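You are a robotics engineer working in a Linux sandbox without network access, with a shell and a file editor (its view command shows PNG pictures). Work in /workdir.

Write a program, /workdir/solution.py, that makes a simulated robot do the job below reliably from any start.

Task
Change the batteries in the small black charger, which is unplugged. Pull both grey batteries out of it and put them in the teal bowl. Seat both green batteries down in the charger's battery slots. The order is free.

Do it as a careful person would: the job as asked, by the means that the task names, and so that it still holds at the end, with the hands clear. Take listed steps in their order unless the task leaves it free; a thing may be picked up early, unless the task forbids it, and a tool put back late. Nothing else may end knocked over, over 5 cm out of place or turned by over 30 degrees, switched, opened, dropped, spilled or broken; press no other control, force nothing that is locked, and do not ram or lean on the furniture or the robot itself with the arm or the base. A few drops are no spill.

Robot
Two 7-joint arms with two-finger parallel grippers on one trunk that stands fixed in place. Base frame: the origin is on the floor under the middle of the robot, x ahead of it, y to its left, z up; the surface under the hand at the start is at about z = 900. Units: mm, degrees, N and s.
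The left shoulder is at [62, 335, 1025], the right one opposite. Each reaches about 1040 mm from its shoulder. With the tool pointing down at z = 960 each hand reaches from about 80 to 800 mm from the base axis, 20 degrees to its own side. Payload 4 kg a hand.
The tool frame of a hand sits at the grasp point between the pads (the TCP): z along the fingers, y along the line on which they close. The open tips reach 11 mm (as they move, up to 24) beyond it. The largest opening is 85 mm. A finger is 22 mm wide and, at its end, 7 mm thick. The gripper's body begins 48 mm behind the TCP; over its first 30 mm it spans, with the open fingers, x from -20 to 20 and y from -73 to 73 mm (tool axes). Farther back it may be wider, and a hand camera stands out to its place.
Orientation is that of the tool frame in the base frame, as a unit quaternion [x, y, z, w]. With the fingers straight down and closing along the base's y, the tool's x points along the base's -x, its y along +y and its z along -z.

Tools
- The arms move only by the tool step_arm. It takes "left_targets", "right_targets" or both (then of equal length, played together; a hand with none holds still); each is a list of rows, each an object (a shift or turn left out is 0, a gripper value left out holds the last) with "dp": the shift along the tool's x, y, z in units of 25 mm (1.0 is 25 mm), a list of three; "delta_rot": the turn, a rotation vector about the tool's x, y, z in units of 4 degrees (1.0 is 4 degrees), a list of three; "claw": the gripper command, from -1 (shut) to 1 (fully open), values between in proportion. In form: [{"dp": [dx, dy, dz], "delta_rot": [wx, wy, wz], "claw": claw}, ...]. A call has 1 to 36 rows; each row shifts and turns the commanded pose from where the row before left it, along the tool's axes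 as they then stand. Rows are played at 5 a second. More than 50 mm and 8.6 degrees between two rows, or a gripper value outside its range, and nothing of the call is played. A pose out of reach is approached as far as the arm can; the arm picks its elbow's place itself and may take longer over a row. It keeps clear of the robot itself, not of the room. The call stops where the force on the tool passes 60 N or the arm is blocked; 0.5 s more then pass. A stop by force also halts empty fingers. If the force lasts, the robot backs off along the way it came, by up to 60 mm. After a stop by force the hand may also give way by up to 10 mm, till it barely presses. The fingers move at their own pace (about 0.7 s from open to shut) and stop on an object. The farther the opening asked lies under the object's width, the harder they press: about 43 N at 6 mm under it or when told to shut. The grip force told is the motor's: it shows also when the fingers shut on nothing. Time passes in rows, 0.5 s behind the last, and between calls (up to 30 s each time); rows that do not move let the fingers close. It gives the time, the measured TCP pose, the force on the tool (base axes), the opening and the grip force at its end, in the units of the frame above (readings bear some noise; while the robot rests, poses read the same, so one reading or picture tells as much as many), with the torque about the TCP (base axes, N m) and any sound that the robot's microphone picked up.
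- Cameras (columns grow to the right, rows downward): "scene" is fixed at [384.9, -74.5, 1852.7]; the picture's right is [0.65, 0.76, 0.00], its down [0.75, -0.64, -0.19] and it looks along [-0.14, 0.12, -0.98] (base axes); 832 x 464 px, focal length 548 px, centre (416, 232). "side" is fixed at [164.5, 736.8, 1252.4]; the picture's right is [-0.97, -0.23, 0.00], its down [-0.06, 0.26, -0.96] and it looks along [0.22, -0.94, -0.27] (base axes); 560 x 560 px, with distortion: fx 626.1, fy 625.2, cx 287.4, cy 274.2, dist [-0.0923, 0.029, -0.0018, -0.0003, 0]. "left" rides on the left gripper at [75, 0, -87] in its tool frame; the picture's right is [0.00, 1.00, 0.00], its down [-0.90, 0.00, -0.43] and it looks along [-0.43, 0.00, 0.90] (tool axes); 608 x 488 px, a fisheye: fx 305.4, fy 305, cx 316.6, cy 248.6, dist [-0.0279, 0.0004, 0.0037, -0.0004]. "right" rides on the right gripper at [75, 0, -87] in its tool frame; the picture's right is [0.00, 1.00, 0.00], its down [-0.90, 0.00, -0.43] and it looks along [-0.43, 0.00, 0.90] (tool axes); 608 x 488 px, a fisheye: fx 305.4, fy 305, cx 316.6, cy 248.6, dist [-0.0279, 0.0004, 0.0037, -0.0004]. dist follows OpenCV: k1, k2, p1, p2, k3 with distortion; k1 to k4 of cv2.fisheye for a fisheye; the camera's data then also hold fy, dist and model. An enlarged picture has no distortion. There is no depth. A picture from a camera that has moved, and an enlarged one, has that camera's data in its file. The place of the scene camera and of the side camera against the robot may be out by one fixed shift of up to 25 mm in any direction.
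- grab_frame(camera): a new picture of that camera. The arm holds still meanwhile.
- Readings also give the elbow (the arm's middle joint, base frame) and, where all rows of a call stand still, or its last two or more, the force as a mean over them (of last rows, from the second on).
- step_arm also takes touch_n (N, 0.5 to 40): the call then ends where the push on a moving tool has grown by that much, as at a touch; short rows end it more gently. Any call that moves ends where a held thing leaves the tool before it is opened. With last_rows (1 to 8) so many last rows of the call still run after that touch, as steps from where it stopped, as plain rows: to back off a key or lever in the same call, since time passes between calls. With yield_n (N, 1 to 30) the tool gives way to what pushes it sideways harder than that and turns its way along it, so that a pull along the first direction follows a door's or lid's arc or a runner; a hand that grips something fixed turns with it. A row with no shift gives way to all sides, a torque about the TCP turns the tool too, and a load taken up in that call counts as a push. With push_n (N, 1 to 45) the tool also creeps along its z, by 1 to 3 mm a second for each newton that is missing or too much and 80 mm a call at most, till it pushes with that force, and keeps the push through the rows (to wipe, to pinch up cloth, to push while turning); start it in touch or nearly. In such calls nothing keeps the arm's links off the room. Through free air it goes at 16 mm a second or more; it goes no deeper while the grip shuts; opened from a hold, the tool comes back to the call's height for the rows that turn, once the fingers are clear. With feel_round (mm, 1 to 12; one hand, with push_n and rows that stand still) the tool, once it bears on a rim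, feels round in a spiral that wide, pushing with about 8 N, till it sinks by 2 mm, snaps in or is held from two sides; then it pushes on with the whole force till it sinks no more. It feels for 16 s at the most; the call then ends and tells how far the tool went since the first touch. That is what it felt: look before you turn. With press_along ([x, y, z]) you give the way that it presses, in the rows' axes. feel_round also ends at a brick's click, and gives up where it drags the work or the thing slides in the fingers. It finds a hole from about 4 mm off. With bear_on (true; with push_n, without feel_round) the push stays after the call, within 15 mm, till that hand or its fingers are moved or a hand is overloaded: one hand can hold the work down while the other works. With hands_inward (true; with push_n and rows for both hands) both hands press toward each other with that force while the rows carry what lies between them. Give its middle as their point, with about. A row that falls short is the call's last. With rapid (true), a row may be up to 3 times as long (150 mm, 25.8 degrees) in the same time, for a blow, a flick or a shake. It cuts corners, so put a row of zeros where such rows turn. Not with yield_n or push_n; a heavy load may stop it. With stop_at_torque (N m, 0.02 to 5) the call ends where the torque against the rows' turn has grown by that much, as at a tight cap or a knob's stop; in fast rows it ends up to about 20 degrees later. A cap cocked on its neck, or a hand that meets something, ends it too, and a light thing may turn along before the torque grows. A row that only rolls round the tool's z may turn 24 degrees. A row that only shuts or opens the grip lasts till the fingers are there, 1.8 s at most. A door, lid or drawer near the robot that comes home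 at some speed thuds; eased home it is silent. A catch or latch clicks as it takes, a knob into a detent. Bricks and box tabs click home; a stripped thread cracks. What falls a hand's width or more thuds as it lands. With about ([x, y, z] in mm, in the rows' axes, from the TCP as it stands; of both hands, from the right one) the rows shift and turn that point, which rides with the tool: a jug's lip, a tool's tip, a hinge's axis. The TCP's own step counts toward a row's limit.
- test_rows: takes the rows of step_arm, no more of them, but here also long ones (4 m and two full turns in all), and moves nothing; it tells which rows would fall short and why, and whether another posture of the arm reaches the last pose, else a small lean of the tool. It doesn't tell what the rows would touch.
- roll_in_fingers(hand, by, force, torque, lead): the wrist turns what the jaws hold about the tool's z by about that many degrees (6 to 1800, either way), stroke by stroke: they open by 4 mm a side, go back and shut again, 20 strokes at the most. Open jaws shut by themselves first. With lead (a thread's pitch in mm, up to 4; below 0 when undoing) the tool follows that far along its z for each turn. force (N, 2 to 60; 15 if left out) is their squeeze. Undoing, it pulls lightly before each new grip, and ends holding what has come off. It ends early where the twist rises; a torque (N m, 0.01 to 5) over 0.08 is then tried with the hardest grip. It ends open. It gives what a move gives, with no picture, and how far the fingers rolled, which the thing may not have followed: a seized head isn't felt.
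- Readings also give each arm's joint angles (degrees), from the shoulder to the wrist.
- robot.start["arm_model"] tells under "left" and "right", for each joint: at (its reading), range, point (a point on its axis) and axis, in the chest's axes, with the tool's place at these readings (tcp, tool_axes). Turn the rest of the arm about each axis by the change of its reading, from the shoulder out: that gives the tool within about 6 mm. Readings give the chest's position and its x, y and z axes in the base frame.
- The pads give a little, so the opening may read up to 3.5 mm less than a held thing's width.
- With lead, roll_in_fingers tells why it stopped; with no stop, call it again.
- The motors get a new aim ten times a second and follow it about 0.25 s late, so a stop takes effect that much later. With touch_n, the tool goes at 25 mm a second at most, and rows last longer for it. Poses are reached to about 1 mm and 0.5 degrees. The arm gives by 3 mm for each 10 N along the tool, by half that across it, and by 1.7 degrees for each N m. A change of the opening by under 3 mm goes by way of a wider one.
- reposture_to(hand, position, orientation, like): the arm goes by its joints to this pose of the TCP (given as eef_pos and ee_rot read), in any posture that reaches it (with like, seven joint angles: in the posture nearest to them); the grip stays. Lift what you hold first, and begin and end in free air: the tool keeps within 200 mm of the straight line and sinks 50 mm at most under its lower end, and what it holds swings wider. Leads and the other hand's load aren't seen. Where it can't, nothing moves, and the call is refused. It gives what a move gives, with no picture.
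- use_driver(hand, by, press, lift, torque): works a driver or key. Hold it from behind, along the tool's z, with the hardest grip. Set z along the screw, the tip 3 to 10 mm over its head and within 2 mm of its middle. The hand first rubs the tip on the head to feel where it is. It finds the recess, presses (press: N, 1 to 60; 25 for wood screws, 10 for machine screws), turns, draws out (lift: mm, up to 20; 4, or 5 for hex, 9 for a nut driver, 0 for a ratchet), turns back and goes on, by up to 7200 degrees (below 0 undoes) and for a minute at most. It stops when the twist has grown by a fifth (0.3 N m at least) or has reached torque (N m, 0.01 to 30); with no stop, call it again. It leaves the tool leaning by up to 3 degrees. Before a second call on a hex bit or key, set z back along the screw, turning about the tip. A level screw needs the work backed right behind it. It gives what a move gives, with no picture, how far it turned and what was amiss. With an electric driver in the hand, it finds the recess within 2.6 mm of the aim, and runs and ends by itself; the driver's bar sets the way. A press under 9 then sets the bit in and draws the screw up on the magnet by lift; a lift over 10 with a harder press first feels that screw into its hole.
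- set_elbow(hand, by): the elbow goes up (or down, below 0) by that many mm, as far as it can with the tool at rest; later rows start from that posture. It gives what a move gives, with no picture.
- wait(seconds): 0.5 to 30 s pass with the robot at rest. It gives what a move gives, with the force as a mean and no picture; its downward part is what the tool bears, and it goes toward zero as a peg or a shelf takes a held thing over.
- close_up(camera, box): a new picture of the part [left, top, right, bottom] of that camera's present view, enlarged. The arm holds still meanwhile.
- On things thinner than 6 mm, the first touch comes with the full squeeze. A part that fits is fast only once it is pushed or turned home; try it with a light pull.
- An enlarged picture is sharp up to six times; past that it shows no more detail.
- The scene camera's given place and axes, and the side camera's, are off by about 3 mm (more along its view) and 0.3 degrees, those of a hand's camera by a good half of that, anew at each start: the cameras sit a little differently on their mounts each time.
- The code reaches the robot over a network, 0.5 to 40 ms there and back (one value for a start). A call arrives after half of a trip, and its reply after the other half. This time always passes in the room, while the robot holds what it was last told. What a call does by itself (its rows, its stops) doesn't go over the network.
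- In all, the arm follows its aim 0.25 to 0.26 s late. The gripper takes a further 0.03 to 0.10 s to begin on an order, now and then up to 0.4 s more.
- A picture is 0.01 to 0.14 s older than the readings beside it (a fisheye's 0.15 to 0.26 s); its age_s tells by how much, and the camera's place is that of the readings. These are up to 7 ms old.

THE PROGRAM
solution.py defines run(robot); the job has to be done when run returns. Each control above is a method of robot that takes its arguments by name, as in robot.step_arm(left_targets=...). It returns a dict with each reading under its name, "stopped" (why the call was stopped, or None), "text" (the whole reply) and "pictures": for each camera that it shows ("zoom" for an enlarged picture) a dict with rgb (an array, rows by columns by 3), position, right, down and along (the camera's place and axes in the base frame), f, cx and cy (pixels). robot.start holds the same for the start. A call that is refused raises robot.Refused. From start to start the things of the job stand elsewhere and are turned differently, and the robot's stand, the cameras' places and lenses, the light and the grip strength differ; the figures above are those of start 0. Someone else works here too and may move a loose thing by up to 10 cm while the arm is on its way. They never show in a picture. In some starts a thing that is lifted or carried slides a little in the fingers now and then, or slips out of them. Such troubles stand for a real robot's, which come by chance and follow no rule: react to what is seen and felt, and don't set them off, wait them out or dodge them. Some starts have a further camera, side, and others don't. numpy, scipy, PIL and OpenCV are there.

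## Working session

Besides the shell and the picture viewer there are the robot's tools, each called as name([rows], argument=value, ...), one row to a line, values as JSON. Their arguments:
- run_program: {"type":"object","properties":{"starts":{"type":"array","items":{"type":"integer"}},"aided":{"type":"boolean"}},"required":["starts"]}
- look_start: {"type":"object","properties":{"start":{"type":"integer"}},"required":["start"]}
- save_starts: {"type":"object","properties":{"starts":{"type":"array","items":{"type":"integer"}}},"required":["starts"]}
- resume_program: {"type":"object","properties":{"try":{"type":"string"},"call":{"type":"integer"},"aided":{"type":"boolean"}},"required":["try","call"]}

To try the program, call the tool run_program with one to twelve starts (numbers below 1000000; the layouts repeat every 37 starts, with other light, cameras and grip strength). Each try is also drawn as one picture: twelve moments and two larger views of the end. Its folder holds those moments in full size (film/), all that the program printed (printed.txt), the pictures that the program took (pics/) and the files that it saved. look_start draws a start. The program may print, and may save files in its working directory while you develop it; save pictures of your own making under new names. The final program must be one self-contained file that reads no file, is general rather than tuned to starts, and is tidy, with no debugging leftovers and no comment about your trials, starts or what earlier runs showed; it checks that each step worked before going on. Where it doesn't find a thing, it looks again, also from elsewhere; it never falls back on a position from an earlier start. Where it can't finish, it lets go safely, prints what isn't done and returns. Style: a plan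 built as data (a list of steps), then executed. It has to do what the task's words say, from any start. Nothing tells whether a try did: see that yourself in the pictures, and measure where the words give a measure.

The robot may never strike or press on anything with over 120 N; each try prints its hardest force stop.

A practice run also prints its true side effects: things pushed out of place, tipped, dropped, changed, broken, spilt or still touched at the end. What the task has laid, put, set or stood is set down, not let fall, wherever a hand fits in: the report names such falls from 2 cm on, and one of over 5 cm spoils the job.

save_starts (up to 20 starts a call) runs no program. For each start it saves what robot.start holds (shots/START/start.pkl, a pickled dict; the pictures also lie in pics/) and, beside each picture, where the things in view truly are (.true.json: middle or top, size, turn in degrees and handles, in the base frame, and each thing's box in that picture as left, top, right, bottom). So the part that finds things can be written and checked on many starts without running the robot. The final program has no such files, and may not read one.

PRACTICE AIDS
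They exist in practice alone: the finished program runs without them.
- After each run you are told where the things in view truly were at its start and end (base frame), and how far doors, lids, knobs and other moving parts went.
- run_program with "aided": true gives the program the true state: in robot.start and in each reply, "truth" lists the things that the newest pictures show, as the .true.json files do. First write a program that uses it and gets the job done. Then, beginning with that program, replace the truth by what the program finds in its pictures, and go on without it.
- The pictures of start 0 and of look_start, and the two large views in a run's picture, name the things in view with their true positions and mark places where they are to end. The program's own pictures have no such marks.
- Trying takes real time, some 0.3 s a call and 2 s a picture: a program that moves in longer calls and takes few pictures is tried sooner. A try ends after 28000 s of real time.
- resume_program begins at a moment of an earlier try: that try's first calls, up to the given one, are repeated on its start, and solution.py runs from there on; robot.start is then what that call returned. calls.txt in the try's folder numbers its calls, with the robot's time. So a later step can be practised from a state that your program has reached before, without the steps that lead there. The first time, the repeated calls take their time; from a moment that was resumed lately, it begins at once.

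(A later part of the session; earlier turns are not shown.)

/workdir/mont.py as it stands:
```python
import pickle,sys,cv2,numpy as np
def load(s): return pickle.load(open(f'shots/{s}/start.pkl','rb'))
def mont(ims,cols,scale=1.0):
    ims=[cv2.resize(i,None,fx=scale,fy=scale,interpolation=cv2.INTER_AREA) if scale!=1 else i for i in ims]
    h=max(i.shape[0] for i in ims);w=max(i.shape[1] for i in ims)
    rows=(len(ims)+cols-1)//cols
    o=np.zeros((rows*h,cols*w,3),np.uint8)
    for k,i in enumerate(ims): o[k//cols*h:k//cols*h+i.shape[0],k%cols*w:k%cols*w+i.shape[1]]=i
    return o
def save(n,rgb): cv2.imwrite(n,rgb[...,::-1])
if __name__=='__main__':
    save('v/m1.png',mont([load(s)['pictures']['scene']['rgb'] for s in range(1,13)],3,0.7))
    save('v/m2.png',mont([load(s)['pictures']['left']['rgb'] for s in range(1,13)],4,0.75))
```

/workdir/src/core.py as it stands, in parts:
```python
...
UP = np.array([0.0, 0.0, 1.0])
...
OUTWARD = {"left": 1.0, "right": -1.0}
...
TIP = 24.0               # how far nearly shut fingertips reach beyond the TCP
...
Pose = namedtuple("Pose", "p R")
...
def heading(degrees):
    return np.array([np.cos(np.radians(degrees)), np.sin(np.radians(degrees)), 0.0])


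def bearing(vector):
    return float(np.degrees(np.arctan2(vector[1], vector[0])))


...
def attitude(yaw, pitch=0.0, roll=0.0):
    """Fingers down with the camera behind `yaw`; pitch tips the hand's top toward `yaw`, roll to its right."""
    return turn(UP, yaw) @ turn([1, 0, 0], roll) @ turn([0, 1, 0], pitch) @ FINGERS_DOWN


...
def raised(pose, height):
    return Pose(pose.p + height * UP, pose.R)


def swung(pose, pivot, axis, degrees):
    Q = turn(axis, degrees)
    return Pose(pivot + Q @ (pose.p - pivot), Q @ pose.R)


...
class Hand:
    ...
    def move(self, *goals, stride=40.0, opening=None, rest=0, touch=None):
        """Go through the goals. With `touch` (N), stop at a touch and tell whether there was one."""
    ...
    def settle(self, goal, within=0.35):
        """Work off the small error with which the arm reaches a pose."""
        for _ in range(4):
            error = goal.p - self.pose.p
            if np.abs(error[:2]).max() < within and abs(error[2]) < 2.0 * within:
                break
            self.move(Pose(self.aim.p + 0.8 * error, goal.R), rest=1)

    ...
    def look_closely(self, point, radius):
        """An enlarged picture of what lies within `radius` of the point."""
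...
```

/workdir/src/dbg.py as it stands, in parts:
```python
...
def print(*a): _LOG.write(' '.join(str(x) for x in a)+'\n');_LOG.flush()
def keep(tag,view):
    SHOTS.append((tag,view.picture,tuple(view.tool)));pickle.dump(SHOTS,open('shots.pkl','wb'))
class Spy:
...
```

```bash
cd /workdir && python -c "
from mont import *
ims=[cv2.imread(f)[...,::-1] for f in ['runs/005_start0/pics/003_zoom.png','runs/005_start0/pics/075_zoom.png','runs/005_start0/pics/080_zoom.png','runs/005_start0/pics/087_zoom.png','runs/006_start0/pics/067_zoom.png','runs/006_start0/pics/085_zoom.png']]
save('v/a.png',mont(ims,3,0.85))"
```

```text
(no output)
```

View /workdir/v/a.png

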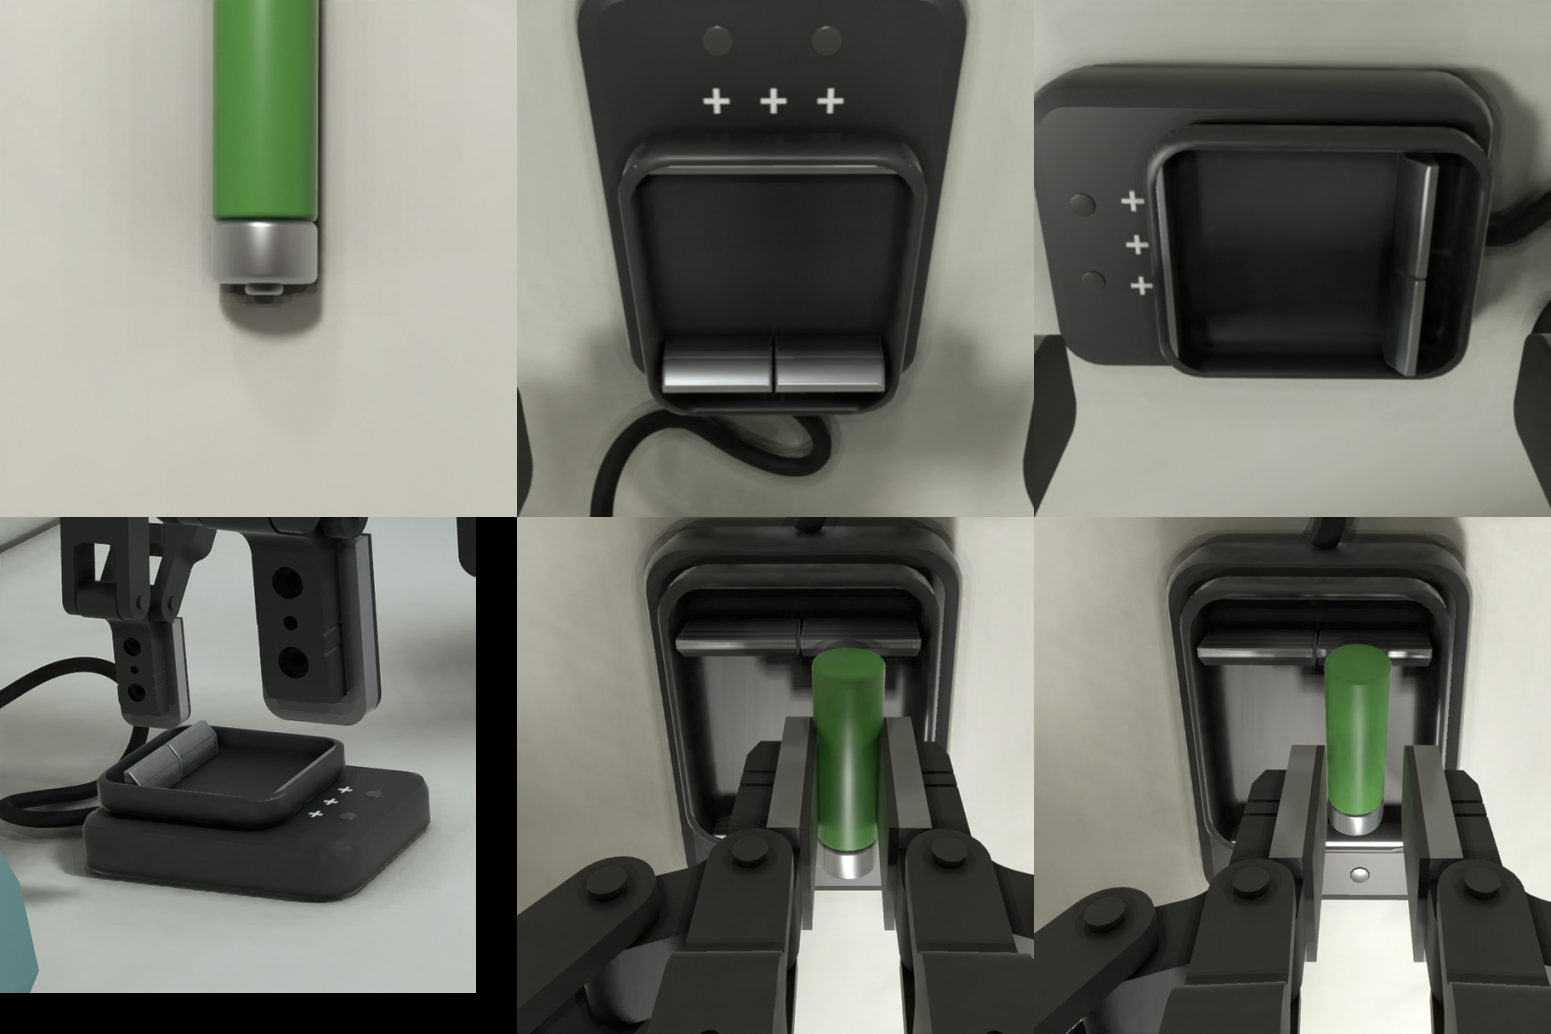

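```bash
cd /workdir && cp body.py body_collect.py && cat > body.py <<'EOF'
def holding(centre,R,grip): return Pose(centre-R@grip,R)
def run(robot):
    robot=Spy(robot)
    L,A=Hand(robot,'left'),Hand(robot,'right')
    park=lambda h:h.move(Pose(np.array([270,290*OUTWARD[h.side],1130.]),attitude(35*OUTWARD[h.side])))
    park(L)
    def bay():
        c=robot.T('battery charger')[0];u=heading(c['yaw']+90);p=np.array(c['centre'],float)+7*u;p[2]=931
        return p,u,np.cross(UP,u)
    bowl=np.array(robot.T('teal baby bowl')[0]['centre'])
    for k,s in enumerate((-1,1)):
        B,u,v=bay();c=B+12*s*v+UP
        R=attitude(bearing(u),-3,7 if k==0 else 0)
        P=holding(c,R,np.array([0,0,TIP-4.]))
        A.move(raised(P,70),opening=16);A.move(raised(P,16),rest=1);A.settle(raised(P,16))
        print('DOWN');A.move(Pose(A.aim.p-17*UP,R),stride=2,touch=5,rest=1)
        A.grip(0)
        piv=c-25*u-7*UP
        for i in range(2): A.move(swung(A.aim,piv,np.cross(u,UP),6),stride=3,rest=2)
        A.move(raised(A.aim,45),stride=10,rest=1)
        keep('held',A.look_closely(A.pose.p+A.pose.R@[0,0,20],45))
        spot=bowl+[0,12*s,0];spot[2]=955
        A.move(Pose(spot+50*UP,attitude(0)),Pose(spot,attitude(0)))
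        A.move(raised(A.aim,-30),stride=2,touch=3);A.grip(20);A.move(raised(A.aim,80))
    park(A)
    g=np.array([456,219,907.]);grip=np.array([0,0,TIP-4.])
    P=holding(g,attitude(180),grip)
    L.move(raised(P,110),opening=28);L.move(raised(P,15),rest=1);L.settle(raised(P,15));L.move(raised(L.aim,-15),stride=5,rest=2);L.grip(0)
    L.move(raised(L.aim,90));B,u,v=bay();L.move(Pose(B+[0,0,90],attitude(0)),rest=2)
    print('RESUME',robot.n)
    def green(): return min((np.array(t['centre']) for t in robot.T('rechargeable battery')),key=lambda p:np.linalg.norm(p-L.pose.p))
    for off,tilt in((0,14),(3,14),(-2.5,14),(0,0),(2,0),(-2,0)):
        print('TRY',off,tilt)
        B,u,v=bay();seat=B-12*v+off*u
        grip=L.pose.R.T@(green()-L.pose.p);print('grip',grip.round(1))
        P=holding(seat,attitude(bearing(u)),grip);piv=seat-25*u-7*UP;ax=np.cross(u,UP)
        T=swung(P,piv,ax,tilt);T=Pose(T.p+(3*u if tilt else 0),T.R)
        L.move(raised(T,20),rest=1);L.settle(raised(T,20));e=L.aim.p-raised(T,20).p
        keep('held',L.look_closely(L.pose.p+L.pose.R@[10,0,25],55))
        if tilt:
            L.move(Pose(T.p+e+1.5*UP,T.R),stride=3,touch=5,rest=1)
            L.move(Pose(T.p+e+1.5*UP-3*u,T.R),stride=2,rest=2)
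            for a in (9,4): 
                Q=swung(P,piv,ax,a);L.move(Pose(Q.p+e+UP,Q.R),stride=3,rest=2)
        else:
            for dz in (9,7,5,3): L.move(Pose(P.p+e+dz*UP,P.R),stride=3,rest=2)
        for dz in (1,-1,-3): L.move(Pose(P.p+e+dz*UP,P.R),stride=3,rest=2)
        keep('seated',L.look_closely(L.pose.p+L.pose.R@[10,0,25],55))
        L.move(raised(L.aim,2))
        L.move(swung(L.aim,piv,ax,13),stride=3,rest=2)
        L.move(raised(L.aim,30),stride=10,rest=2)
EOF
cat src/core.py src/dbg.py body.py > solution.py
```

```text
(no output)
```

run_program(starts=[0], aided=true)

```text
start 0: the program ran to its end; ended at 170 s after 131 calls; force stops 0; side effects: cell2 is still touched; picture: runs/009_start0/film.png
truly, at the start (base frame, mm): spent battery middle [587.0, 18.0, 932.0], turned 90.0 degrees; teal baby bowl middle [340.0, -133.0, 921.0], turned -40.0 degrees; spent battery middle [587.0, 42.0, 932.0], turned 90.0 degrees; rechargeable battery middle [342.0, 225.0, 907.0], turned 90.0 degrees; battery charger bay top [587.0, 30.0, 921.0], turned -90.0 degrees; rechargeable battery middle [456.0, 219.0, 907.0], turned 90.0 degrees; empty drink can middle [400.0, -270.0, 957.0], turned 90.0 degrees; battery charger right contact spring middle [615.0, 17.0, 928.0], slid to 0.9 (shut 0.0, open 4.0); battery charger middle [580.0, 30.0, 916.0], turned -90.0 degrees; battery charger left contact spring middle [615.0, 43.0, 928.0], slid to 0.9 (shut 0.0, open 4.0); can crusher lever middle [588.0, -450.0, 1153.0], turned to 50.0 degrees (shut -8.0, open 50.0); battery charger cord middle [674.0, 14.0, 922.0]; iron heat dial middle [640.0, 285.0, 979.0], turned to 0.0 degrees (shut 0.0, open 270.0); iron middle [640.0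, 300.0, 976.0], turned -90.0 degrees; battery charger plug middle [760.0, 30.0, 921.0], turned -90.0 degrees; dog unit drawer middle [491.0, -321.0, 756.0], slid to 0.0 (shut 0.0, open 400.0)
truly, at the end (base frame, mm): spent battery middle [339.0, -144.0, 911.0], turned 90.0 degrees; teal baby bowl middle [340.0, -133.0, 921.0], turned -40.0 degrees; spent battery middle [338.0, -127.0, 911.0], turned 90.0 degrees; rechargeable battery middle [342.0, 225.0, 907.0], turned 90.0 degrees; battery charger bay top [588.0, 32.0, 921.0], turned -90.0 degrees; rechargeable battery middle [585.0, 20.0, 965.0], turned -90.0 degrees; battery charger right contact spring middle [615.0, 19.0, 928.0], slid to -0.0 (shut 0.0, open 4.0); battery charger left contact spring middle [615.0, 45.0, 928.0], slid to -0.0 (shut 0.0, open 4.0); battery charger middle [582.0, 32.0, 916.0], turned -90.0 degrees; battery charger cord middle [675.0, 15.0, 922.0]; battery charger plug middle [760.0, 30.0, 921.0], turned -91.0 degrees; empty drink can middle [400.0, -270.0, 957.0], turned 90.0 degrees; iron heat dial middle [640.0, 285.0, 979.0], turned to 0.0 degrees (shut 0.0, open 270.0); iron middle [640.0, 300.0, 976.0], turned -90.0 degrees; nappy unit top drawer middle [492.0, 254.0, 758.0], slid to 0.0 (shut 0.0, open 400.0); can crusher lever middle [588.0, -450.0, 1153.0], turned to 50.0 degrees (shut -8.0, open 50.0)
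truly, parts that move: battery charger right contact spring slides from 0 (shut) to 4 (open) mm: 0.9 at the start, -0 to 1.4 on the way, -0 at the end; battery charger left contact spring slides from 0 (shut) to 4 (open) mm: 0.9 at the start, -0 to 1 on the way, -0 at the end; can crusher lever turns from -8 (shut) to 50 (open) degrees: 50 at the start, 50 to 50 on the way, 50 at the end; iron heat dial turns from 0 (shut) to 270 (open) degrees: 0 at the start, 0 to 0 on the way, 0 at the end; dog unit drawer slides from 0 (shut) to 400 (open) mm: 0 at the start, 0 to 0 on the way, 0 at the end; nappy unit top drawer slides from 0 (shut) to 400 (open) mm: 0 at the start, 0 to 0 on the way, 0 at the end; nappy unit second drawer slides from 0 (shut) to 400 (open) mm: 0 at the start, 0 to 0 on the way, 0 at the end
```

```bash
cd /workdir && cut -c1-190 runs/009_start0/log.txt | sed 's/yaw-\?0\.[0-9] //; s/ w1[23]\.[0-9]//' 
```

```text
  #1 t1.6 l n5 [268.1, 290.1, 1129.4] yaw35.2 lean[-0.  -0.3] F[0.2, 0.3, 0.0] w85.4   | Sl0.9 Sr0.9 bw(340,-133,921)y-40t0 ch(580,30,916)y-90t0 gr(342,225,907)y90t0 gr(456,219,907)y90t0 sp(
  #2 t4.3 r n7 [587.5, 16.0, 1022.8] lean[ 7.1 -2.8] F[1.1, 0.7, -0.5] w15.5   
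  #3 t6.2 r n3 [585.8, 15.7, 968.2] lean[ 7.1 -2.8] F[0.7, -0.4, 0.4] w15.5   
DOWN
  #4 t8.8 r n10 [586.1, 16.3, 952.5] lean[ 7.  -2.8] F[-0.3, 0.3, 3.5] w15.5   | sp(586,42,931)y90t0
  #5 t10.3 r n4 [586.1, 16.0, 952.3] lean[ 7. -3.] F[-0.4, -0.3, 3.0] w14.3   | Sr1.0 ch(580,31,916)y-90t0 sp(587,18,932)y90t1 sp(587,43,931)y90t0
  #6 t11.6 r n4 [582.1, 16.5, 953.9] lean[ 7.  -9.1] F[0.0, 0.1, 3.3] w14.3   | Sr1.4 ch(579,31,916)y-90t0 sp(585,19,933)y90t6 sp(585,43,931)y90t0
  #7 t13.0 r n4 [579.8, 16.8, 955.8] lean[  7.3 -14.9] F[0.6, -0.3, 3.5] w14.3   | Sr0.0 sp(585,19,936)y90t12
  #8 t14.7 r n6 [580.3, 16.4, 999.1] lean[  7.3 -14.8] F[0.1, 0.0, -0.2] w14.3   | Sl0.8 ch(578,31,916)y-90t0 sp(584,43,931)y90t0 sp(585,19,979)y90t12
  #10 t17.3 r n10 [338.9, -144.1, 954.7] lean[0.1 0.2] F[-0.4, -0.3, 1.2] w14.3   | sp(339,-144,934)y90t7
  #11 t20.5 r n16 [339.4, -144.3, 933.1] lean[0.1 0.1] F[-0.8, 0.5, 0.5] w14.3 TOUCH  | sp(339,-144,912)y90t7
  #12 t22.2 r n4 [339.4, -144.3, 933.1] lean[0.1 0.1] F[-0.4, -0.1, -0.3] w20.3   | sp(339,-141,911)y90t32
  #13 t23.4 r n3 [339.6, -142.3, 1012.1] lean[0.2 0. ] F[0.7, 0.0, -0.3] w20.3   | sp(339,-135,911)y90t83
  #14 t25.6 r n8 [585.1, 41.1, 1022.5] lean[-0.3 -3. ] F[0.4, -0.2, 1.2] w16.5   
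  #15 t26.7 r n3 [585.2, 41.1, 967.6] lean[-0.2 -3.1] F[-0.2, 0.1, 0.6] w16.5   
  #16 t27.6 r n2 [584.1, 43.2, 967.7] lean[-0.2 -3.1] F[-0.8, -0.5, -0.1] w16.5   
DOWN
  #17 t30.2 r n10 [584.0, 43.9, 953.5] lean[-0.1 -3.1] F[-0.1, -0.5, 4.2] w16.5   | Sl0.9 sp(585,43,931)y90t0
  #18 t31.7 r n4 [584.1, 44.8, 953.7] lean[ 0.1 -3.2] F[-0.3, 1.3, 3.6] w14.2   | Sl1.0 sp(585,45,931)y90t4
  #19 t33.2 r n5 [581.2, 44.6, 954.8] lean[-0.2 -9.1] F[-0.9, -1.4, 4.3]   | sp(584,44,931)y90t4
  #20 t34.8 r n5 [577.3, 44.3, 955.4] lean[ -0.3 -15.1] F[0.1, -0.6, 3.3]   | ch(576,31,916)y-90t0 sp(583,44,931)y89t3
  #21 t36.5 r n6 [577.3, 44.7, 999.9] lean[ -0.1 -15.1] F[-0.7, 0.1, -0.3]   | Sl0.0 ch(576,32,916)y-90t0 sp(583,45,975)y89t3
  #23 t39.1 r n10 [340.6, -119.7, 952.7] lean[ 0.  -0.2] F[-0.3, 0.4, 0.1]   | sp(339,-120,928)y90t15
  #24 t41.8 r n16 [340.0, -120.8, 938.1] lean[ 0.1 -0.3] F[-0.9, 0.0, -0.7] TOUCH  | sp(339,-121,914)y90t7 sp(339,-139,911)y90t45
  #25 t43.3 r n4 [339.6, -121.7, 938.1] lean[ 0.1 -0.3] F[0.3, 0.6, 0.6] w20.1   | sp(338,-127,911)y90t45 sp(339,-144,911)y90t45
  #26 t44.5 r n3 [340.2, -119.9, 1019.3] lean[ 0.1 -0.3] F[0.2, -1.4, 0.3] w20.1   
  #27 t46.2 r n6 [271.9, -291.2, 1130.6] yaw-35.3 lean[-0.1  0. ] F[0.7, -0.3, 0.2] w20.1   
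  #28 t50.7 l n20 [453.8, 220.6, 1036.1] yaw-179.9 lean[-0.2 -0.3] F[-0.9, -0.2, 0.8] w28.3   | Sl0.0 Sr0.0 ch(576,32,916)y-90t0
  #29 t52.1 l n4 [453.8, 219.9, 942.2] yaw179.9 lean[-0.2 -0.3] F[0.7, 1.2, 0.4] w28.3   
  #30 t53.0 l n2 [456.0, 219.4, 942.1] yaw179.9 lean[-0.2 -0.3] F[-0.2, 0.0, 0.2] w28.3   
  #31 t54.0 l n2 [456.1, 217.8, 942.4] yaw179.9 lean[-0.2 -0.3] F[1.1, -0.3, -0.1] w28.3   
  #32 t54.9 l n2 [455.8, 219.2, 942.1] yaw179.9 lean[-0.2 -0.3] F[0.6, -0.7, -0.6] w28.3   
  #33 t56.6 l n6 [455.6, 219.6, 926.1] yaw179.9 lean[-0.2 -0.3] F[0.2, 0.3, 0.4] w28.3   
  #34 t58.4 l n4 [455.6, 219.7, 926.3] yaw179.9 lean[-0.2 -0.3] F[-0.4, 0.6, 0.9] w14.1   | gr(456,220,907)y90t0
  #35 t59.5 l n3 [456.7, 220.0, 1017.2] yaw179.9 lean[ 0.1 -0.2] F[-0.1, -0.4, -0.9] w14.1   | gr(457,220,998)y90t0
  #36 t65.4 l n27 [581.3, 31.8, 1021.3] lean[-0.1 -0.3] F[0.2, -0.4, 0.1] w14.1   | gr(581,32,1002)y-90t1
RESUME 36
TRY 0 14
grip [ 0.4  0.2 19.3]
  #37 t66.6 l n3 [579.4, 22.3, 978.9] lean[  0.1 -14.3] F[0.2, 1.1, 0.4] w14.1   | gr(584,22,960)y-90t15
  #38 t67.5 l n2 [579.5, 19.1, 975.2] lean[  0.1 -14.3] F[0.6, -0.1, -0.3] w14.1   | gr(584,19,956)y-90t15
  #39 t68.5 l n2 [577.9, 19.2, 975.4] lean[  0.1 -14.3] F[-0.1, 0.6, -0.7] w14.1   | gr(582,19,956)y-90t15
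  #40 t69.4 l n2 [579.5, 19.2, 975.0] lean[  0.1 -14.3] F[-0.1, 0.2, -0.1] w14.1   | gr(584,19,956)y-90t15
  #41 t70.3 l n2 [579.5, 19.2, 975.2] lean[  0.1 -14.3] F[-0.3, 1.3, -0.5] w14.1   
  #43 t72.5 l n8 [579.1, 19.3, 956.1] lean[  0.1 -14.3] F[-0.1, -0.5, -0.4] w14.1   | gr(584,19,937)y-90t15
  #44 t73.8 l n4 [575.9, 19.0, 956.2] lean[  0.1 -14.3] F[0.4, 0.6, 0.2] w14.1   | ch(574,32,916)y-90t0 gr(580,19,937)y-90t15
  #45 t75.2 l n4 [578.1, 19.4, 954.7] lean[-0.1 -9.2] F[-0.8, -1.3, 0.9] w14.1   | ch(575,32,916)y-90t0 gr(581,19,935)y-90t10
  #46 t76.5 l n4 [582.2, 19.6, 955.0] lean[-0.  -4.5] F[0.2, 0.0, 3.9] w14.1   | Sr1.2 ch(577,33,916)y-90t0 gr(583,20,936)y-90t5
  #47 t77.9 l n4 [583.7, 20.0, 953.7] lean[ 0.  -0.3] F[-1.0, -0.9, 4.5] w14.1   | Sr0.3 ch(578,32,916)y-90t0 gr(583,20,934)y-90t1
  #48 t79.0 l n3 [583.7, 20.0, 953.6] lean[ 0.  -0.2] F[-1.4, 0.1, 6.5] w14.1   
  #49 t80.1 l n3 [583.8, 20.0, 953.5] lean[-0.1 -0.2] F[-1.3, 0.6, 7.8] w14.1   
  #51 t80.9 l n1 [583.8, 19.9, 953.5] lean[ 0.  -0.2] F[-2.3, 0.7, 8.0] w14.1   
  #52 t82.8 l n7 [578.4, 19.1, 958.3] lean[ -0.1 -13.4] F[0.4, -0.2, 7.8] w14.1   | Sr0.0 gr(582,19,940)y-90t13
  #53 t84.6 l n6 [576.5, 18.1, 984.0] lean[ -0.  -13.3] F[-0.7, 0.2, -0.8] w14.1   | ch(576,33,916)y-90t0 gr(580,18,965)y-90t13
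TRY 3 14
grip [ 1.  -0.1 19.3]
  #54 t85.5 l n2 [581.5, 21.0, 977.5] lean[  0.1 -14. ] F[-0.3, -0.4, -1.1] w14.1   | gr(586,21,959)y-90t14
  #55 t86.5 l n2 [582.9, 21.0, 975.0] lean[  0.1 -14. ] F[-0.3, 0.2, -0.5] w14.1   | gr(587,21,956)y-90t14
  #56 t87.4 l n2 [583.0, 21.2, 976.2] lean[  0.1 -14. ] F[0.0, 0.3, -0.5] w14.1   | gr(587,21,957)y-90t14
  #58 t89.6 l n8 [582.9, 21.4, 955.9] lean[  0.1 -14. ] F[-1.2, -0.2, 0.0] w14.1   | gr(587,21,937)y-90t14
  #59 t90.9 l n4 [580.9, 21.4, 956.4] lean[  0.1 -14. ] F[1.1, -0.7, 0.1] w14.1   | gr(585,21,938)y-90t14
  #60 t92.2 l n4 [583.0, 20.8, 957.2] lean[-0.1 -9.4] F[-0.3, 0.2, 2.9] w14.1   | ch(577,32,916)y-90t0 gr(586,21,938)y-90t9
  #61 t93.6 l n4 [585.0, 21.6, 955.2] lean[ 0.1 -4.4] F[-0.3, 1.4, 2.4] w14.1   | Sr0.1 ch(581,33,916)y-90t0 gr(586,22,936)y-90t4
  #62 t94.9 l n4 [587.1, 21.7, 953.1] lean[ 0. -0.] F[0.1, -1.0, 3.9] w14.1   | Sr0.3 gr(587,22,934)y-90t0
  #63 t96.0 l n3 [587.1, 21.7, 953.0] lean[ 0. -0.] F[-0.3, -0.2, 6.1] w14.1   
  #64 t97.2 l n3 [587.4, 21.3, 952.9] lean[0.  0.2] F[-1.6, 2.0, 9.0] w14.1   | ch(582,33,916)y-90t0
  #66 t98.0 l n1 [587.3, 21.2, 952.9] lean[-0.1  0.1] F[-0.3, 0.3, 6.7] w14.1   | gr(587,21,934)y-90t0
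  #67 t99.9 l n7 [581.9, 20.8, 958.2] lean[ -0.1 -13.1] F[1.4, -0.5, 6.3] w14.1   | Sr0.0 ch(581,33,916)y-90t0 gr(586,21,939)y-90t13
  #68 t101.7 l n6 [581.5, 21.4, 984.8] lean[  0.1 -13. ] F[1.1, 0.4, -0.2] w14.1   | ch(580,33,916)y-90t0 gr(585,21,966)y-90t13
TRY -2.5 14
grip [ 0.8 -0.4 19.1]
  #69 t102.6 l n2 [580.3, 21.5, 975.8] lean[ -0.2 -14.1] F[0.8, -0.1, 0.2] w14.1   | gr(585,22,957)y-90t14
  #70 t103.5 l n2 [581.3, 21.0, 975.7] lean[ -0.2 -14.1] F[-1.3, 0.1, -0.7] w14.1   | gr(585,21,957)y-90t14
  #71 t104.5 l n2 [581.8, 21.7, 975.7] lean[ -0.2 -14.1] F[-0.2, -0.6, -0.9] w14.1   | gr(586,22,957)y-90t14
  #72 t105.4 l n2 [580.4, 21.5, 975.8] lean[ -0.2 -14.1] F[-0.1, -0.6, -1.4] w14.1   | gr(585,22,957)y-90t14
  #73 t106.3 l n2 [580.4, 21.5, 975.7] lean[ -0.2 -14.1] F[0.5, 0.2, -0.1] w14.1   
  #75 t108.5 l n8 [582.2, 21.9, 956.0] lean[ -0.1 -14.1] F[-0.1, -0.7, -0.1] w14.1   | gr(586,22,937)y-90t14
  #76 t109.9 l n4 [579.0, 21.4, 956.6] lean[ -0.2 -14.1] F[0.2, 1.1, -0.5] w14.1   | ch(578,33,916)y-91t0 gr(583,22,938)y-90t14
  #77 t111.2 l n4 [581.1, 21.9, 954.7] lean[-0.2 -9.4] F[0.7, 0.3, 2.2] w14.1   | ch(578,33,916)y-90t0 gr(584,22,936)y-90t9
  #78 t112.5 l n4 [583.7, 21.3, 955.1] lean[ 0.  -4.6] F[0.9, 0.0, 3.6] w14.1   | Sr0.1 ch(580,32,916)y-90t0 gr(585,21,936)y-90t4
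  #79 t113.9 l n4 [585.2, 21.0, 953.1] lean[-0.2 -0.1] F[-1.1, 2.3, 4.2] w14.1   | Sr0.3 gr(585,21,934)y-90t1
  #80 t115.0 l n3 [585.1, 20.9, 953.1] lean[-0.3 -0.1] F[-0.2, 0.9, 6.3] w14.1   
  #81 t116.1 l n3 [585.2, 20.8, 953.0] lean[-0.3 -0.1] F[-0.6, 1.0, 8.8] w14.1   
  #83 t116.9 l n1 [585.1, 20.7, 953.2] lean[-0.2 -0.3] F[-0.4, -1.2, 6.1] w14.1   
  #84 t118.9 l n7 [579.9, 20.8, 958.3] lean[ -0.1 -13.2] F[0.5, -1.0, 4.3] w14.1   | Sr0.0 gr(584,21,939)y-90t13
  #85 t120.6 l n6 [579.6, 21.4, 984.0] lean[  0.  -13.2] F[0.0, -0.3, 0.1] w14.1   | ch(579,32,916)y-90t0 gr(583,21,965)y-90t13
TRY 0 0
grip [ 1.  -0.4 19.3]
  #86 t121.7 l n3 [586.3, 20.5, 970.3] lean[ 0.1 -0.5] F[1.4, 0.3, -1.4] w14.1   | gr(586,21,951)y-90t0
  #87 t122.7 l n2 [587.0, 19.9, 969.9] lean[ 0.1 -0.5] F[-0.4, 0.2, -1.3] w14.1   | gr(587,20,951)y-90t0
  #88 t123.6 l n2 [586.8, 21.7, 970.1] lean[ 0.1 -0.5] F[0.3, 0.4, -0.7] w14.1   | gr(587,22,951)y-90t0
  #89 t124.5 l n2 [586.9, 19.9, 969.9] lean[ 0.1 -0.5] F[0.1, -0.4, -0.4] w14.1   | gr(587,20,951)y-90t0
  #90 t125.5 l n2 [587.6, 20.0, 970.4] lean[ 0.1 -0.5] F[0.3, 0.7, 0.1] w14.1   
  #92 t127.2 l n6 [587.1, 20.7, 960.5] lean[ 0.1 -0.5] F[0.3, -0.5, -1.2] w14.1   | gr(587,21,941)y-90t0
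  #93 t128.4 l n3 [587.0, 20.7, 958.6] lean[ 0.1 -0.5] F[-0.7, -0.2, 0.6] w14.1   | ch(580,32,916)y-90t0 gr(587,21,939)y-90t0
  #94 t129.5 l n3 [587.2, 21.2, 955.6] lean[ 0.1 -0.3] F[-0.1, 0.2, 1.1] w14.1   | ch(582,33,916)y-90t0 gr(587,21,936)y-90t0
  #95 t130.7 l n3 [588.4, 20.8, 953.7] lean[ 0.1 -0.3] F[0.2, 0.2, 0.9] w14.1   | ch(583,32,916)y-90t0 gr(588,21,934)y-90t0
  #96 t131.8 l n3 [588.0, 20.3, 953.6] lean[ 0.1 -0.2] F[-0.1, -0.8, 2.1] w14.1   | gr(588,20,934)y-90t0
  #97 t132.9 l n3 [588.1, 20.2, 953.3] lean[-0.  -0.2] F[0.7, 1.3, 7.6] w14.1   
  #98 t134.0 l n3 [588.0, 20.3, 953.3] lean[-0.1 -0.3] F[2.1, -0.5, 6.8] w14.1   
  #100 t134.8 l n1 [587.8, 20.4, 953.4] lean[-0.1 -0.3] F[1.1, -0.2, 5.7] w14.1   | ch(582,32,916)y-90t0 gr(587,20,934)y-90t0
  #101 t136.8 l n7 [581.3, 19.9, 957.9] lean[ -0.3 -13.1] F[1.2, 0.4, 5.1] w14.1   | ch(581,32,916)y-90t0 gr(585,20,939)y-90t13
  #102 t138.5 l n6 [579.9, 20.4, 985.2] lean[  0.1 -13.4] F[0.9, -0.6, -1.1] w14.1   | ch(579,32,916)y-90t0 gr(584,20,966)y-90t13
TRY 2 0
grip [ 0.5 -0.4 19.6]
  #103 t139.6 l n3 [588.2, 20.5, 970.8] lean[ 0.1 -0.2] F[0.8, -0.3, -0.9] w14.1   | gr(588,20,952)y-90t0
  #105 t141.4 l n6 [588.0, 20.5, 960.3] lean[ 0.1 -0.2] F[-0.5, 0.2, 0.8] w14.1   | ch(580,32,916)y-90t0 gr(588,20,941)y-90t0
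  #106 t142.6 l n3 [588.3, 21.0, 957.9] lean[ 0.1 -0.2] F[-1.2, 0.0, 0.9] w14.1   | ch(582,32,916)y-90t0 gr(588,21,939)y-90t0
  #107 t143.7 l n3 [588.1, 21.0, 955.9] lean[ 0.1 -0.2] F[-0.9, -0.3, -1.0] w14.1   | ch(583,32,916)y-90t0 gr(588,21,937)y-90t0
  #108 t144.8 l n3 [588.5, 21.7, 953.5] lean[ 0.1 -0.2] F[-1.4, -0.3, 1.2] w14.1   | gr(588,22,934)y-90t0
  #109 t145.9 l n3 [588.5, 21.6, 953.4] lean[ 0.1 -0.2] F[0.7, 0.4, 3.2] w14.1   
  #110 t147.1 l n3 [588.5, 21.5, 953.3] lean[ 0.1 -0.2] F[-0.5, 2.0, 5.8] w14.1   | gr(588,21,934)y-90t0
  #111 t148.2 l n3 [588.5, 21.2, 953.2] lean[ 0.  -0.1] F[0.5, 1.8, 9.0] w14.1   | gr(588,21,934)y-90t1
  #113 t149.0 l n1 [588.7, 20.6, 953.1] lean[ 0.1 -0.1] F[-1.3, 0.9, 4.7] w14.1   | ch(583,31,916)y-90t0 gr(588,20,934)y-90t1
  #114 t150.9 l n7 [582.2, 20.8, 958.5] lean[ -0.2 -13.2] F[0.3, 0.4, 5.9] w14.1   | ch(582,31,916)y-90t0 gr(586,21,940)y-90t13
  #115 t152.7 l n6 [580.5, 21.2, 984.1] lean[  0.2 -13.4] F[0.2, -0.4, 1.3] w14.1   | ch(582,32,916)y-90t0 gr(585,21,965)y-90t13
TRY -2 0
grip [ 0.1 -0.3 19.6]
  #116 t153.8 l n3 [586.3, 20.7, 970.1] lean[ 0.1 -0.2] F[0.7, -0.8, -0.3] w14.1   | gr(586,21,951)y-90t1
  #117 t154.8 l n2 [586.4, 20.8, 970.5] lean[ 0.1 -0.2] F[-0.4, 0.6, -0.4] w14.1   | gr(586,21,951)y-90t0
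  #118 t155.7 l n2 [587.6, 20.9, 971.0] lean[ 0.1 -0.2] F[-0.3, -0.3, 0.4] w14.1   | gr(587,21,952)y-90t0
  #119 t156.6 l n2 [587.1, 20.0, 971.1] lean[ 0.1 -0.2] F[-0.2, -1.0, -0.4] w14.1   | gr(587,20,952)y-90t0
  #121 t158.4 l n6 [587.0, 19.5, 959.3] lean[ 0.1 -0.2] F[-0.4, -0.7, -0.2] w14.1   | gr(587,19,940)y-90t0
  #122 t159.6 l n3 [587.1, 19.5, 956.9] lean[ 0.1 -0.2] F[0.3, 0.6, -0.1] w14.1   | gr(587,19,938)y-90t1
  #123 t160.7 l n3 [586.9, 19.4, 954.8] lean[ 0.1 -0.2] F[-0.2, 0.2, 0.2] w14.1   | ch(581,32,916)y-90t0 gr(586,19,936)y-90t1
  #124 t161.8 l n3 [587.5, 20.0, 953.6] lean[ 0.1 -0.2] F[-0.6, -0.4, 1.0] w14.1   | ch(582,32,916)y-90t0 gr(587,20,934)y-90t1
  #125 t162.9 l n3 [588.2, 19.7, 953.5] lean[ 0.  -0.2] F[0.2, -0.2, 2.3] w14.1   | ch(583,32,916)y-90t0 gr(588,20,934)y-90t1
  #126 t164.1 l n3 [588.2, 19.5, 953.3] lean[ 0.1 -0.2] F[-0.3, 0.8, 5.8] w14.1   
  #127 t165.2 l n3 [588.2, 19.4, 953.3] lean[ 0.  -0.3] F[0.5, 0.5, 9.0] w14.1   | gr(588,19,934)y-90t1
  #129 t166.0 l n1 [588.2, 19.3, 953.3] lean[ 0.  -0.1] F[-1.1, 1.6, 6.9] w14.1   
  #130 t167.9 l n7 [582.8, 18.8, 958.1] lean[ -0.1 -13.2] F[1.3, -0.4, 4.4] w14.1   | ch(582,32,916)y-90t0 gr(587,19,939)y-90t12
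  #131 t169.7 l n6 [581.4, 19.7, 984.0] lean[  0.  -13.1] F[0.4, 0.3, 0.3] w14.1   | gr(585,20,965)y-90t12
```

```bash
cd /workdir && cat > body.py <<'EOF'
def holding(centre,R,grip): return Pose(centre-R@grip,R)
def run(robot):
    robot=Spy(robot)
    L,A=Hand(robot,'left'),Hand(robot,'right')
    park=lambda h:h.move(Pose(np.array([270,290*OUTWARD[h.side],1130.]),attitude(35*OUTWARD[h.side])))
    park(L)
    def bay():
        c=robot.T('battery charger')[0];u=heading(c['yaw']+90);p=np.array(c['centre'],float)+7*u;p[2]=931
        return p,u,np.cross(UP,u)
    bowl=np.array(robot.T('teal baby bowl')[0]['centre'])
    for k,s in enumerate((-1,1)):
        B,u,v=bay();c=B+12*s*v+UP
        R=attitude(bearing(u),0,7 if k==0 else 5)
        P=holding(c,R,np.array([0,0,TIP-4.]))
        A.move(raised(P,70),opening=16);A.move(raised(P,16),rest=1);A.settle(raised(P,16))
        print('DOWN');A.move(Pose(A.aim.p-21*UP,R),stride=2,touch=5,rest=1)
        A.grip(0)
        A.move(raised(A.aim,-3),rest=3)
        piv=B+28*s*v+UP-5*UP
        for i in range(5): A.move(swung(A.aim,piv,-s*u,3.5),stride=3,rest=3)
        for i in range(4): A.move(raised(A.aim,4),stride=10,rest=6)
        A.move(raised(A.aim,35),stride=10,rest=1)
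        keep('held',A.look_closely(A.pose.p+A.pose.R@[0,0,20],45))
        spot=bowl+[0,12*s,0];spot[2]=955
        A.move(Pose(spot+50*UP,attitude(0)),Pose(spot,attitude(0)))
        A.move(raised(A.aim,-30),stride=2,touch=3);A.grip(20);A.move(raised(A.aim,80))
    park(A)
    for g,s in((np.array([456,219,907.]),1),(np.array([342,225,907.]),-1)):
        grip=np.array([0,0,TIP-4.])
        P=holding(g,attitude(180),grip)
        L.move(raised(P,110),opening=28);L.move(raised(P,15),rest=1);L.settle(raised(P,15));L.move(raised(L.aim,-15),stride=5,rest=2);L.grip(0)
        L.move(raised(L.aim,90));B,u,v=bay();L.move(Pose(B+[0,0,90],attitude(0)),rest=2)
        print('RESUME',robot.n)
        def green(): return min((np.array(t['centre']) for t in robot.T('rechargeable battery')),key=lambda p:np.linalg.norm(p-L.pose.p))
        B,u,v=bay();seat=B+12*s*v-2*u
        grip=L.pose.R.T@(green()-L.pose.p);print('grip',grip.round(1))
        P=holding(seat,attitude(bearing(u),0,7 if s<0 else 0),grip)
        L.move(raised(P,20),rest=1);L.settle(raised(P,20))
        L.move(raised(L.aim,-21),stride=2,touch=4,rest=1)
        L.move(raised(L.pose,1),rest=1)
        L.grip(17);L.move(raised(L.aim,18),stride=6,rest=1)
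        keep('released',L.look_closely(L.pose.p+L.pose.R@[10,0,25],55))
        Q=Pose(seat+(7+TIP+6)*UP,attitude(bearing(u)))
        L.move(Q,opening=7,rest=2);L.settle(Q)
        for i in range(7): L.move(raised(L.aim,-3),rest=2)
        L.move(raised(L.aim,50),rest=2)
        keep('pressed',L.look_closely(B,65))
        L.move(raised(L.aim,50))
    park(L)
EOF
cat src/core.py src/dbg.py body.py > solution.py
cat > lg.sh <<'EOF'
cut -c1-${2:-200} $1/log.txt | sed 's/yaw-\?0\.[0-9] //; s/y-\?90t0//g; s/  */ /g; s/, /,/g'
EOF
```

```text
(no output)
```

run_program(starts=[0], aided=true)

```text
start 0: the program crashed; ended at 120 s after 77 calls; force stops 0; side effects: cell2 is still touched; picture: runs/010_start0/film.png
truly, at the start (base frame, mm): spent battery middle [587.0, 18.0, 932.0], turned 90.0 degrees; teal baby bowl middle [340.0, -133.0, 921.0], turned -40.0 degrees; spent battery middle [587.0, 42.0, 932.0], turned 90.0 degrees; rechargeable battery middle [342.0, 225.0, 907.0], turned 90.0 degrees; battery charger bay top [587.0, 30.0, 921.0], turned -90.0 degrees; rechargeable battery middle [456.0, 219.0, 907.0], turned 90.0 degrees; empty drink can middle [400.0, -270.0, 957.0], turned 90.0 degrees; battery charger right contact spring middle [615.0, 17.0, 928.0], slid to 0.9 (shut 0.0, open 4.0); battery charger middle [580.0, 30.0, 916.0], turned -90.0 degrees; battery charger left contact spring middle [615.0, 43.0, 928.0], slid to 0.9 (shut 0.0, open 4.0); can crusher lever middle [588.0, -450.0, 1153.0], turned to 50.0 degrees (shut -8.0, open 50.0); battery charger cord middle [674.0, 14.0, 922.0]; iron heat dial middle [640.0, 285.0, 979.0], turned to 0.0 degrees (shut 0.0, open 270.0); iron middle [640.0, 300.0,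 976.0], turned -90.0 degrees; battery charger plug middle [760.0, 30.0, 921.0], turned -90.0 degrees; dog unit drawer middle [491.0, -321.0, 756.0], slid to 0.0 (shut 0.0, open 400.0)
truly, at the end (base frame, mm): spent battery middle [340.0, -151.0, 911.0], turned 90.0 degrees; teal baby bowl middle [340.0, -133.0, 921.0], turned -40.0 degrees; spent battery middle [339.0, -124.0, 911.0], turned 90.0 degrees; rechargeable battery middle [342.0, 225.0, 907.0], turned 90.0 degrees; battery charger bay top [586.0, 29.0, 921.0], turned -89.0 degrees; rechargeable battery middle [585.0, 38.0, 934.0], turned -93.0 degrees; battery charger left contact spring middle [613.0, 42.0, 928.0], slid to -0.0 (shut 0.0, open 4.0); battery charger right contact spring middle [613.0, 16.0, 928.0], slid to -0.0 (shut 0.0, open 4.0); battery charger middle [580.0, 28.0, 916.0], turned -89.0 degrees; battery charger cord middle [674.0, 13.0, 922.0]; battery charger plug middle [760.0, 30.0, 921.0], turned -89.0 degrees; empty drink can middle [400.0, -270.0, 957.0], turned 90.0 degrees; iron heat dial middle [640.0, 285.0, 979.0], turned to 0.0 degrees (shut 0.0, open 270.0); iron middle [640.0, 300.0, 976.0], turned -90.0 degrees; nappy unit top drawer middle [492.0, 254.0, 758.0], slid to 0.0 (shut 0.0, open 400.0); can crusher lever middle [588.0, -450.0, 1153.0], turned to 50.0 degrees (shut -8.0, open 50.0)
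truly, parts that move: battery charger right contact spring slides from 0 (shut) to 4 (open) mm: 0.9 at the start, -0 to 1 on the way, -0 at the end; battery charger left contact spring slides from 0 (shut) to 4 (open) mm: 0.9 at the start, -0 to 1 on the way, -0 at the end; can crusher lever turns from -8 (shut) to 50 (open) degrees: 50 at the start, 50 to 50 on the way, 50 at the end; iron heat dial turns from 0 (shut) to 270 (open) degrees: 0 at the start, 0 to 0 on the way, 0 at the end; dog unit drawer slides from 0 (shut) to 400 (open) mm: 0 at the start, 0 to 0 on the way, 0 at the end; nappy unit top drawer slides from 0 (shut) to 400 (open) mm: 0 at the start, 0 to 0 on the way, 0 at the end; nappy unit second drawer slides from 0 (shut) to 400 (open) mm: 0 at the start, 0 to 0 on the way, 0 at the end
Traceback (most recent call last):
  File "solution.py", line 349, in run
    for i in range(7): L.move(raised(L.aim,-3),rest=2)
                       ~~~~~~^^^^^^^^^^^^^^^^^^^^^^^^^
  File "solution.py", line 243, in move
    raise Setback(f"the {self.side} hand did not arrive ({stop})")
<run_path>.Setback: the left hand did not arrive (None)
```

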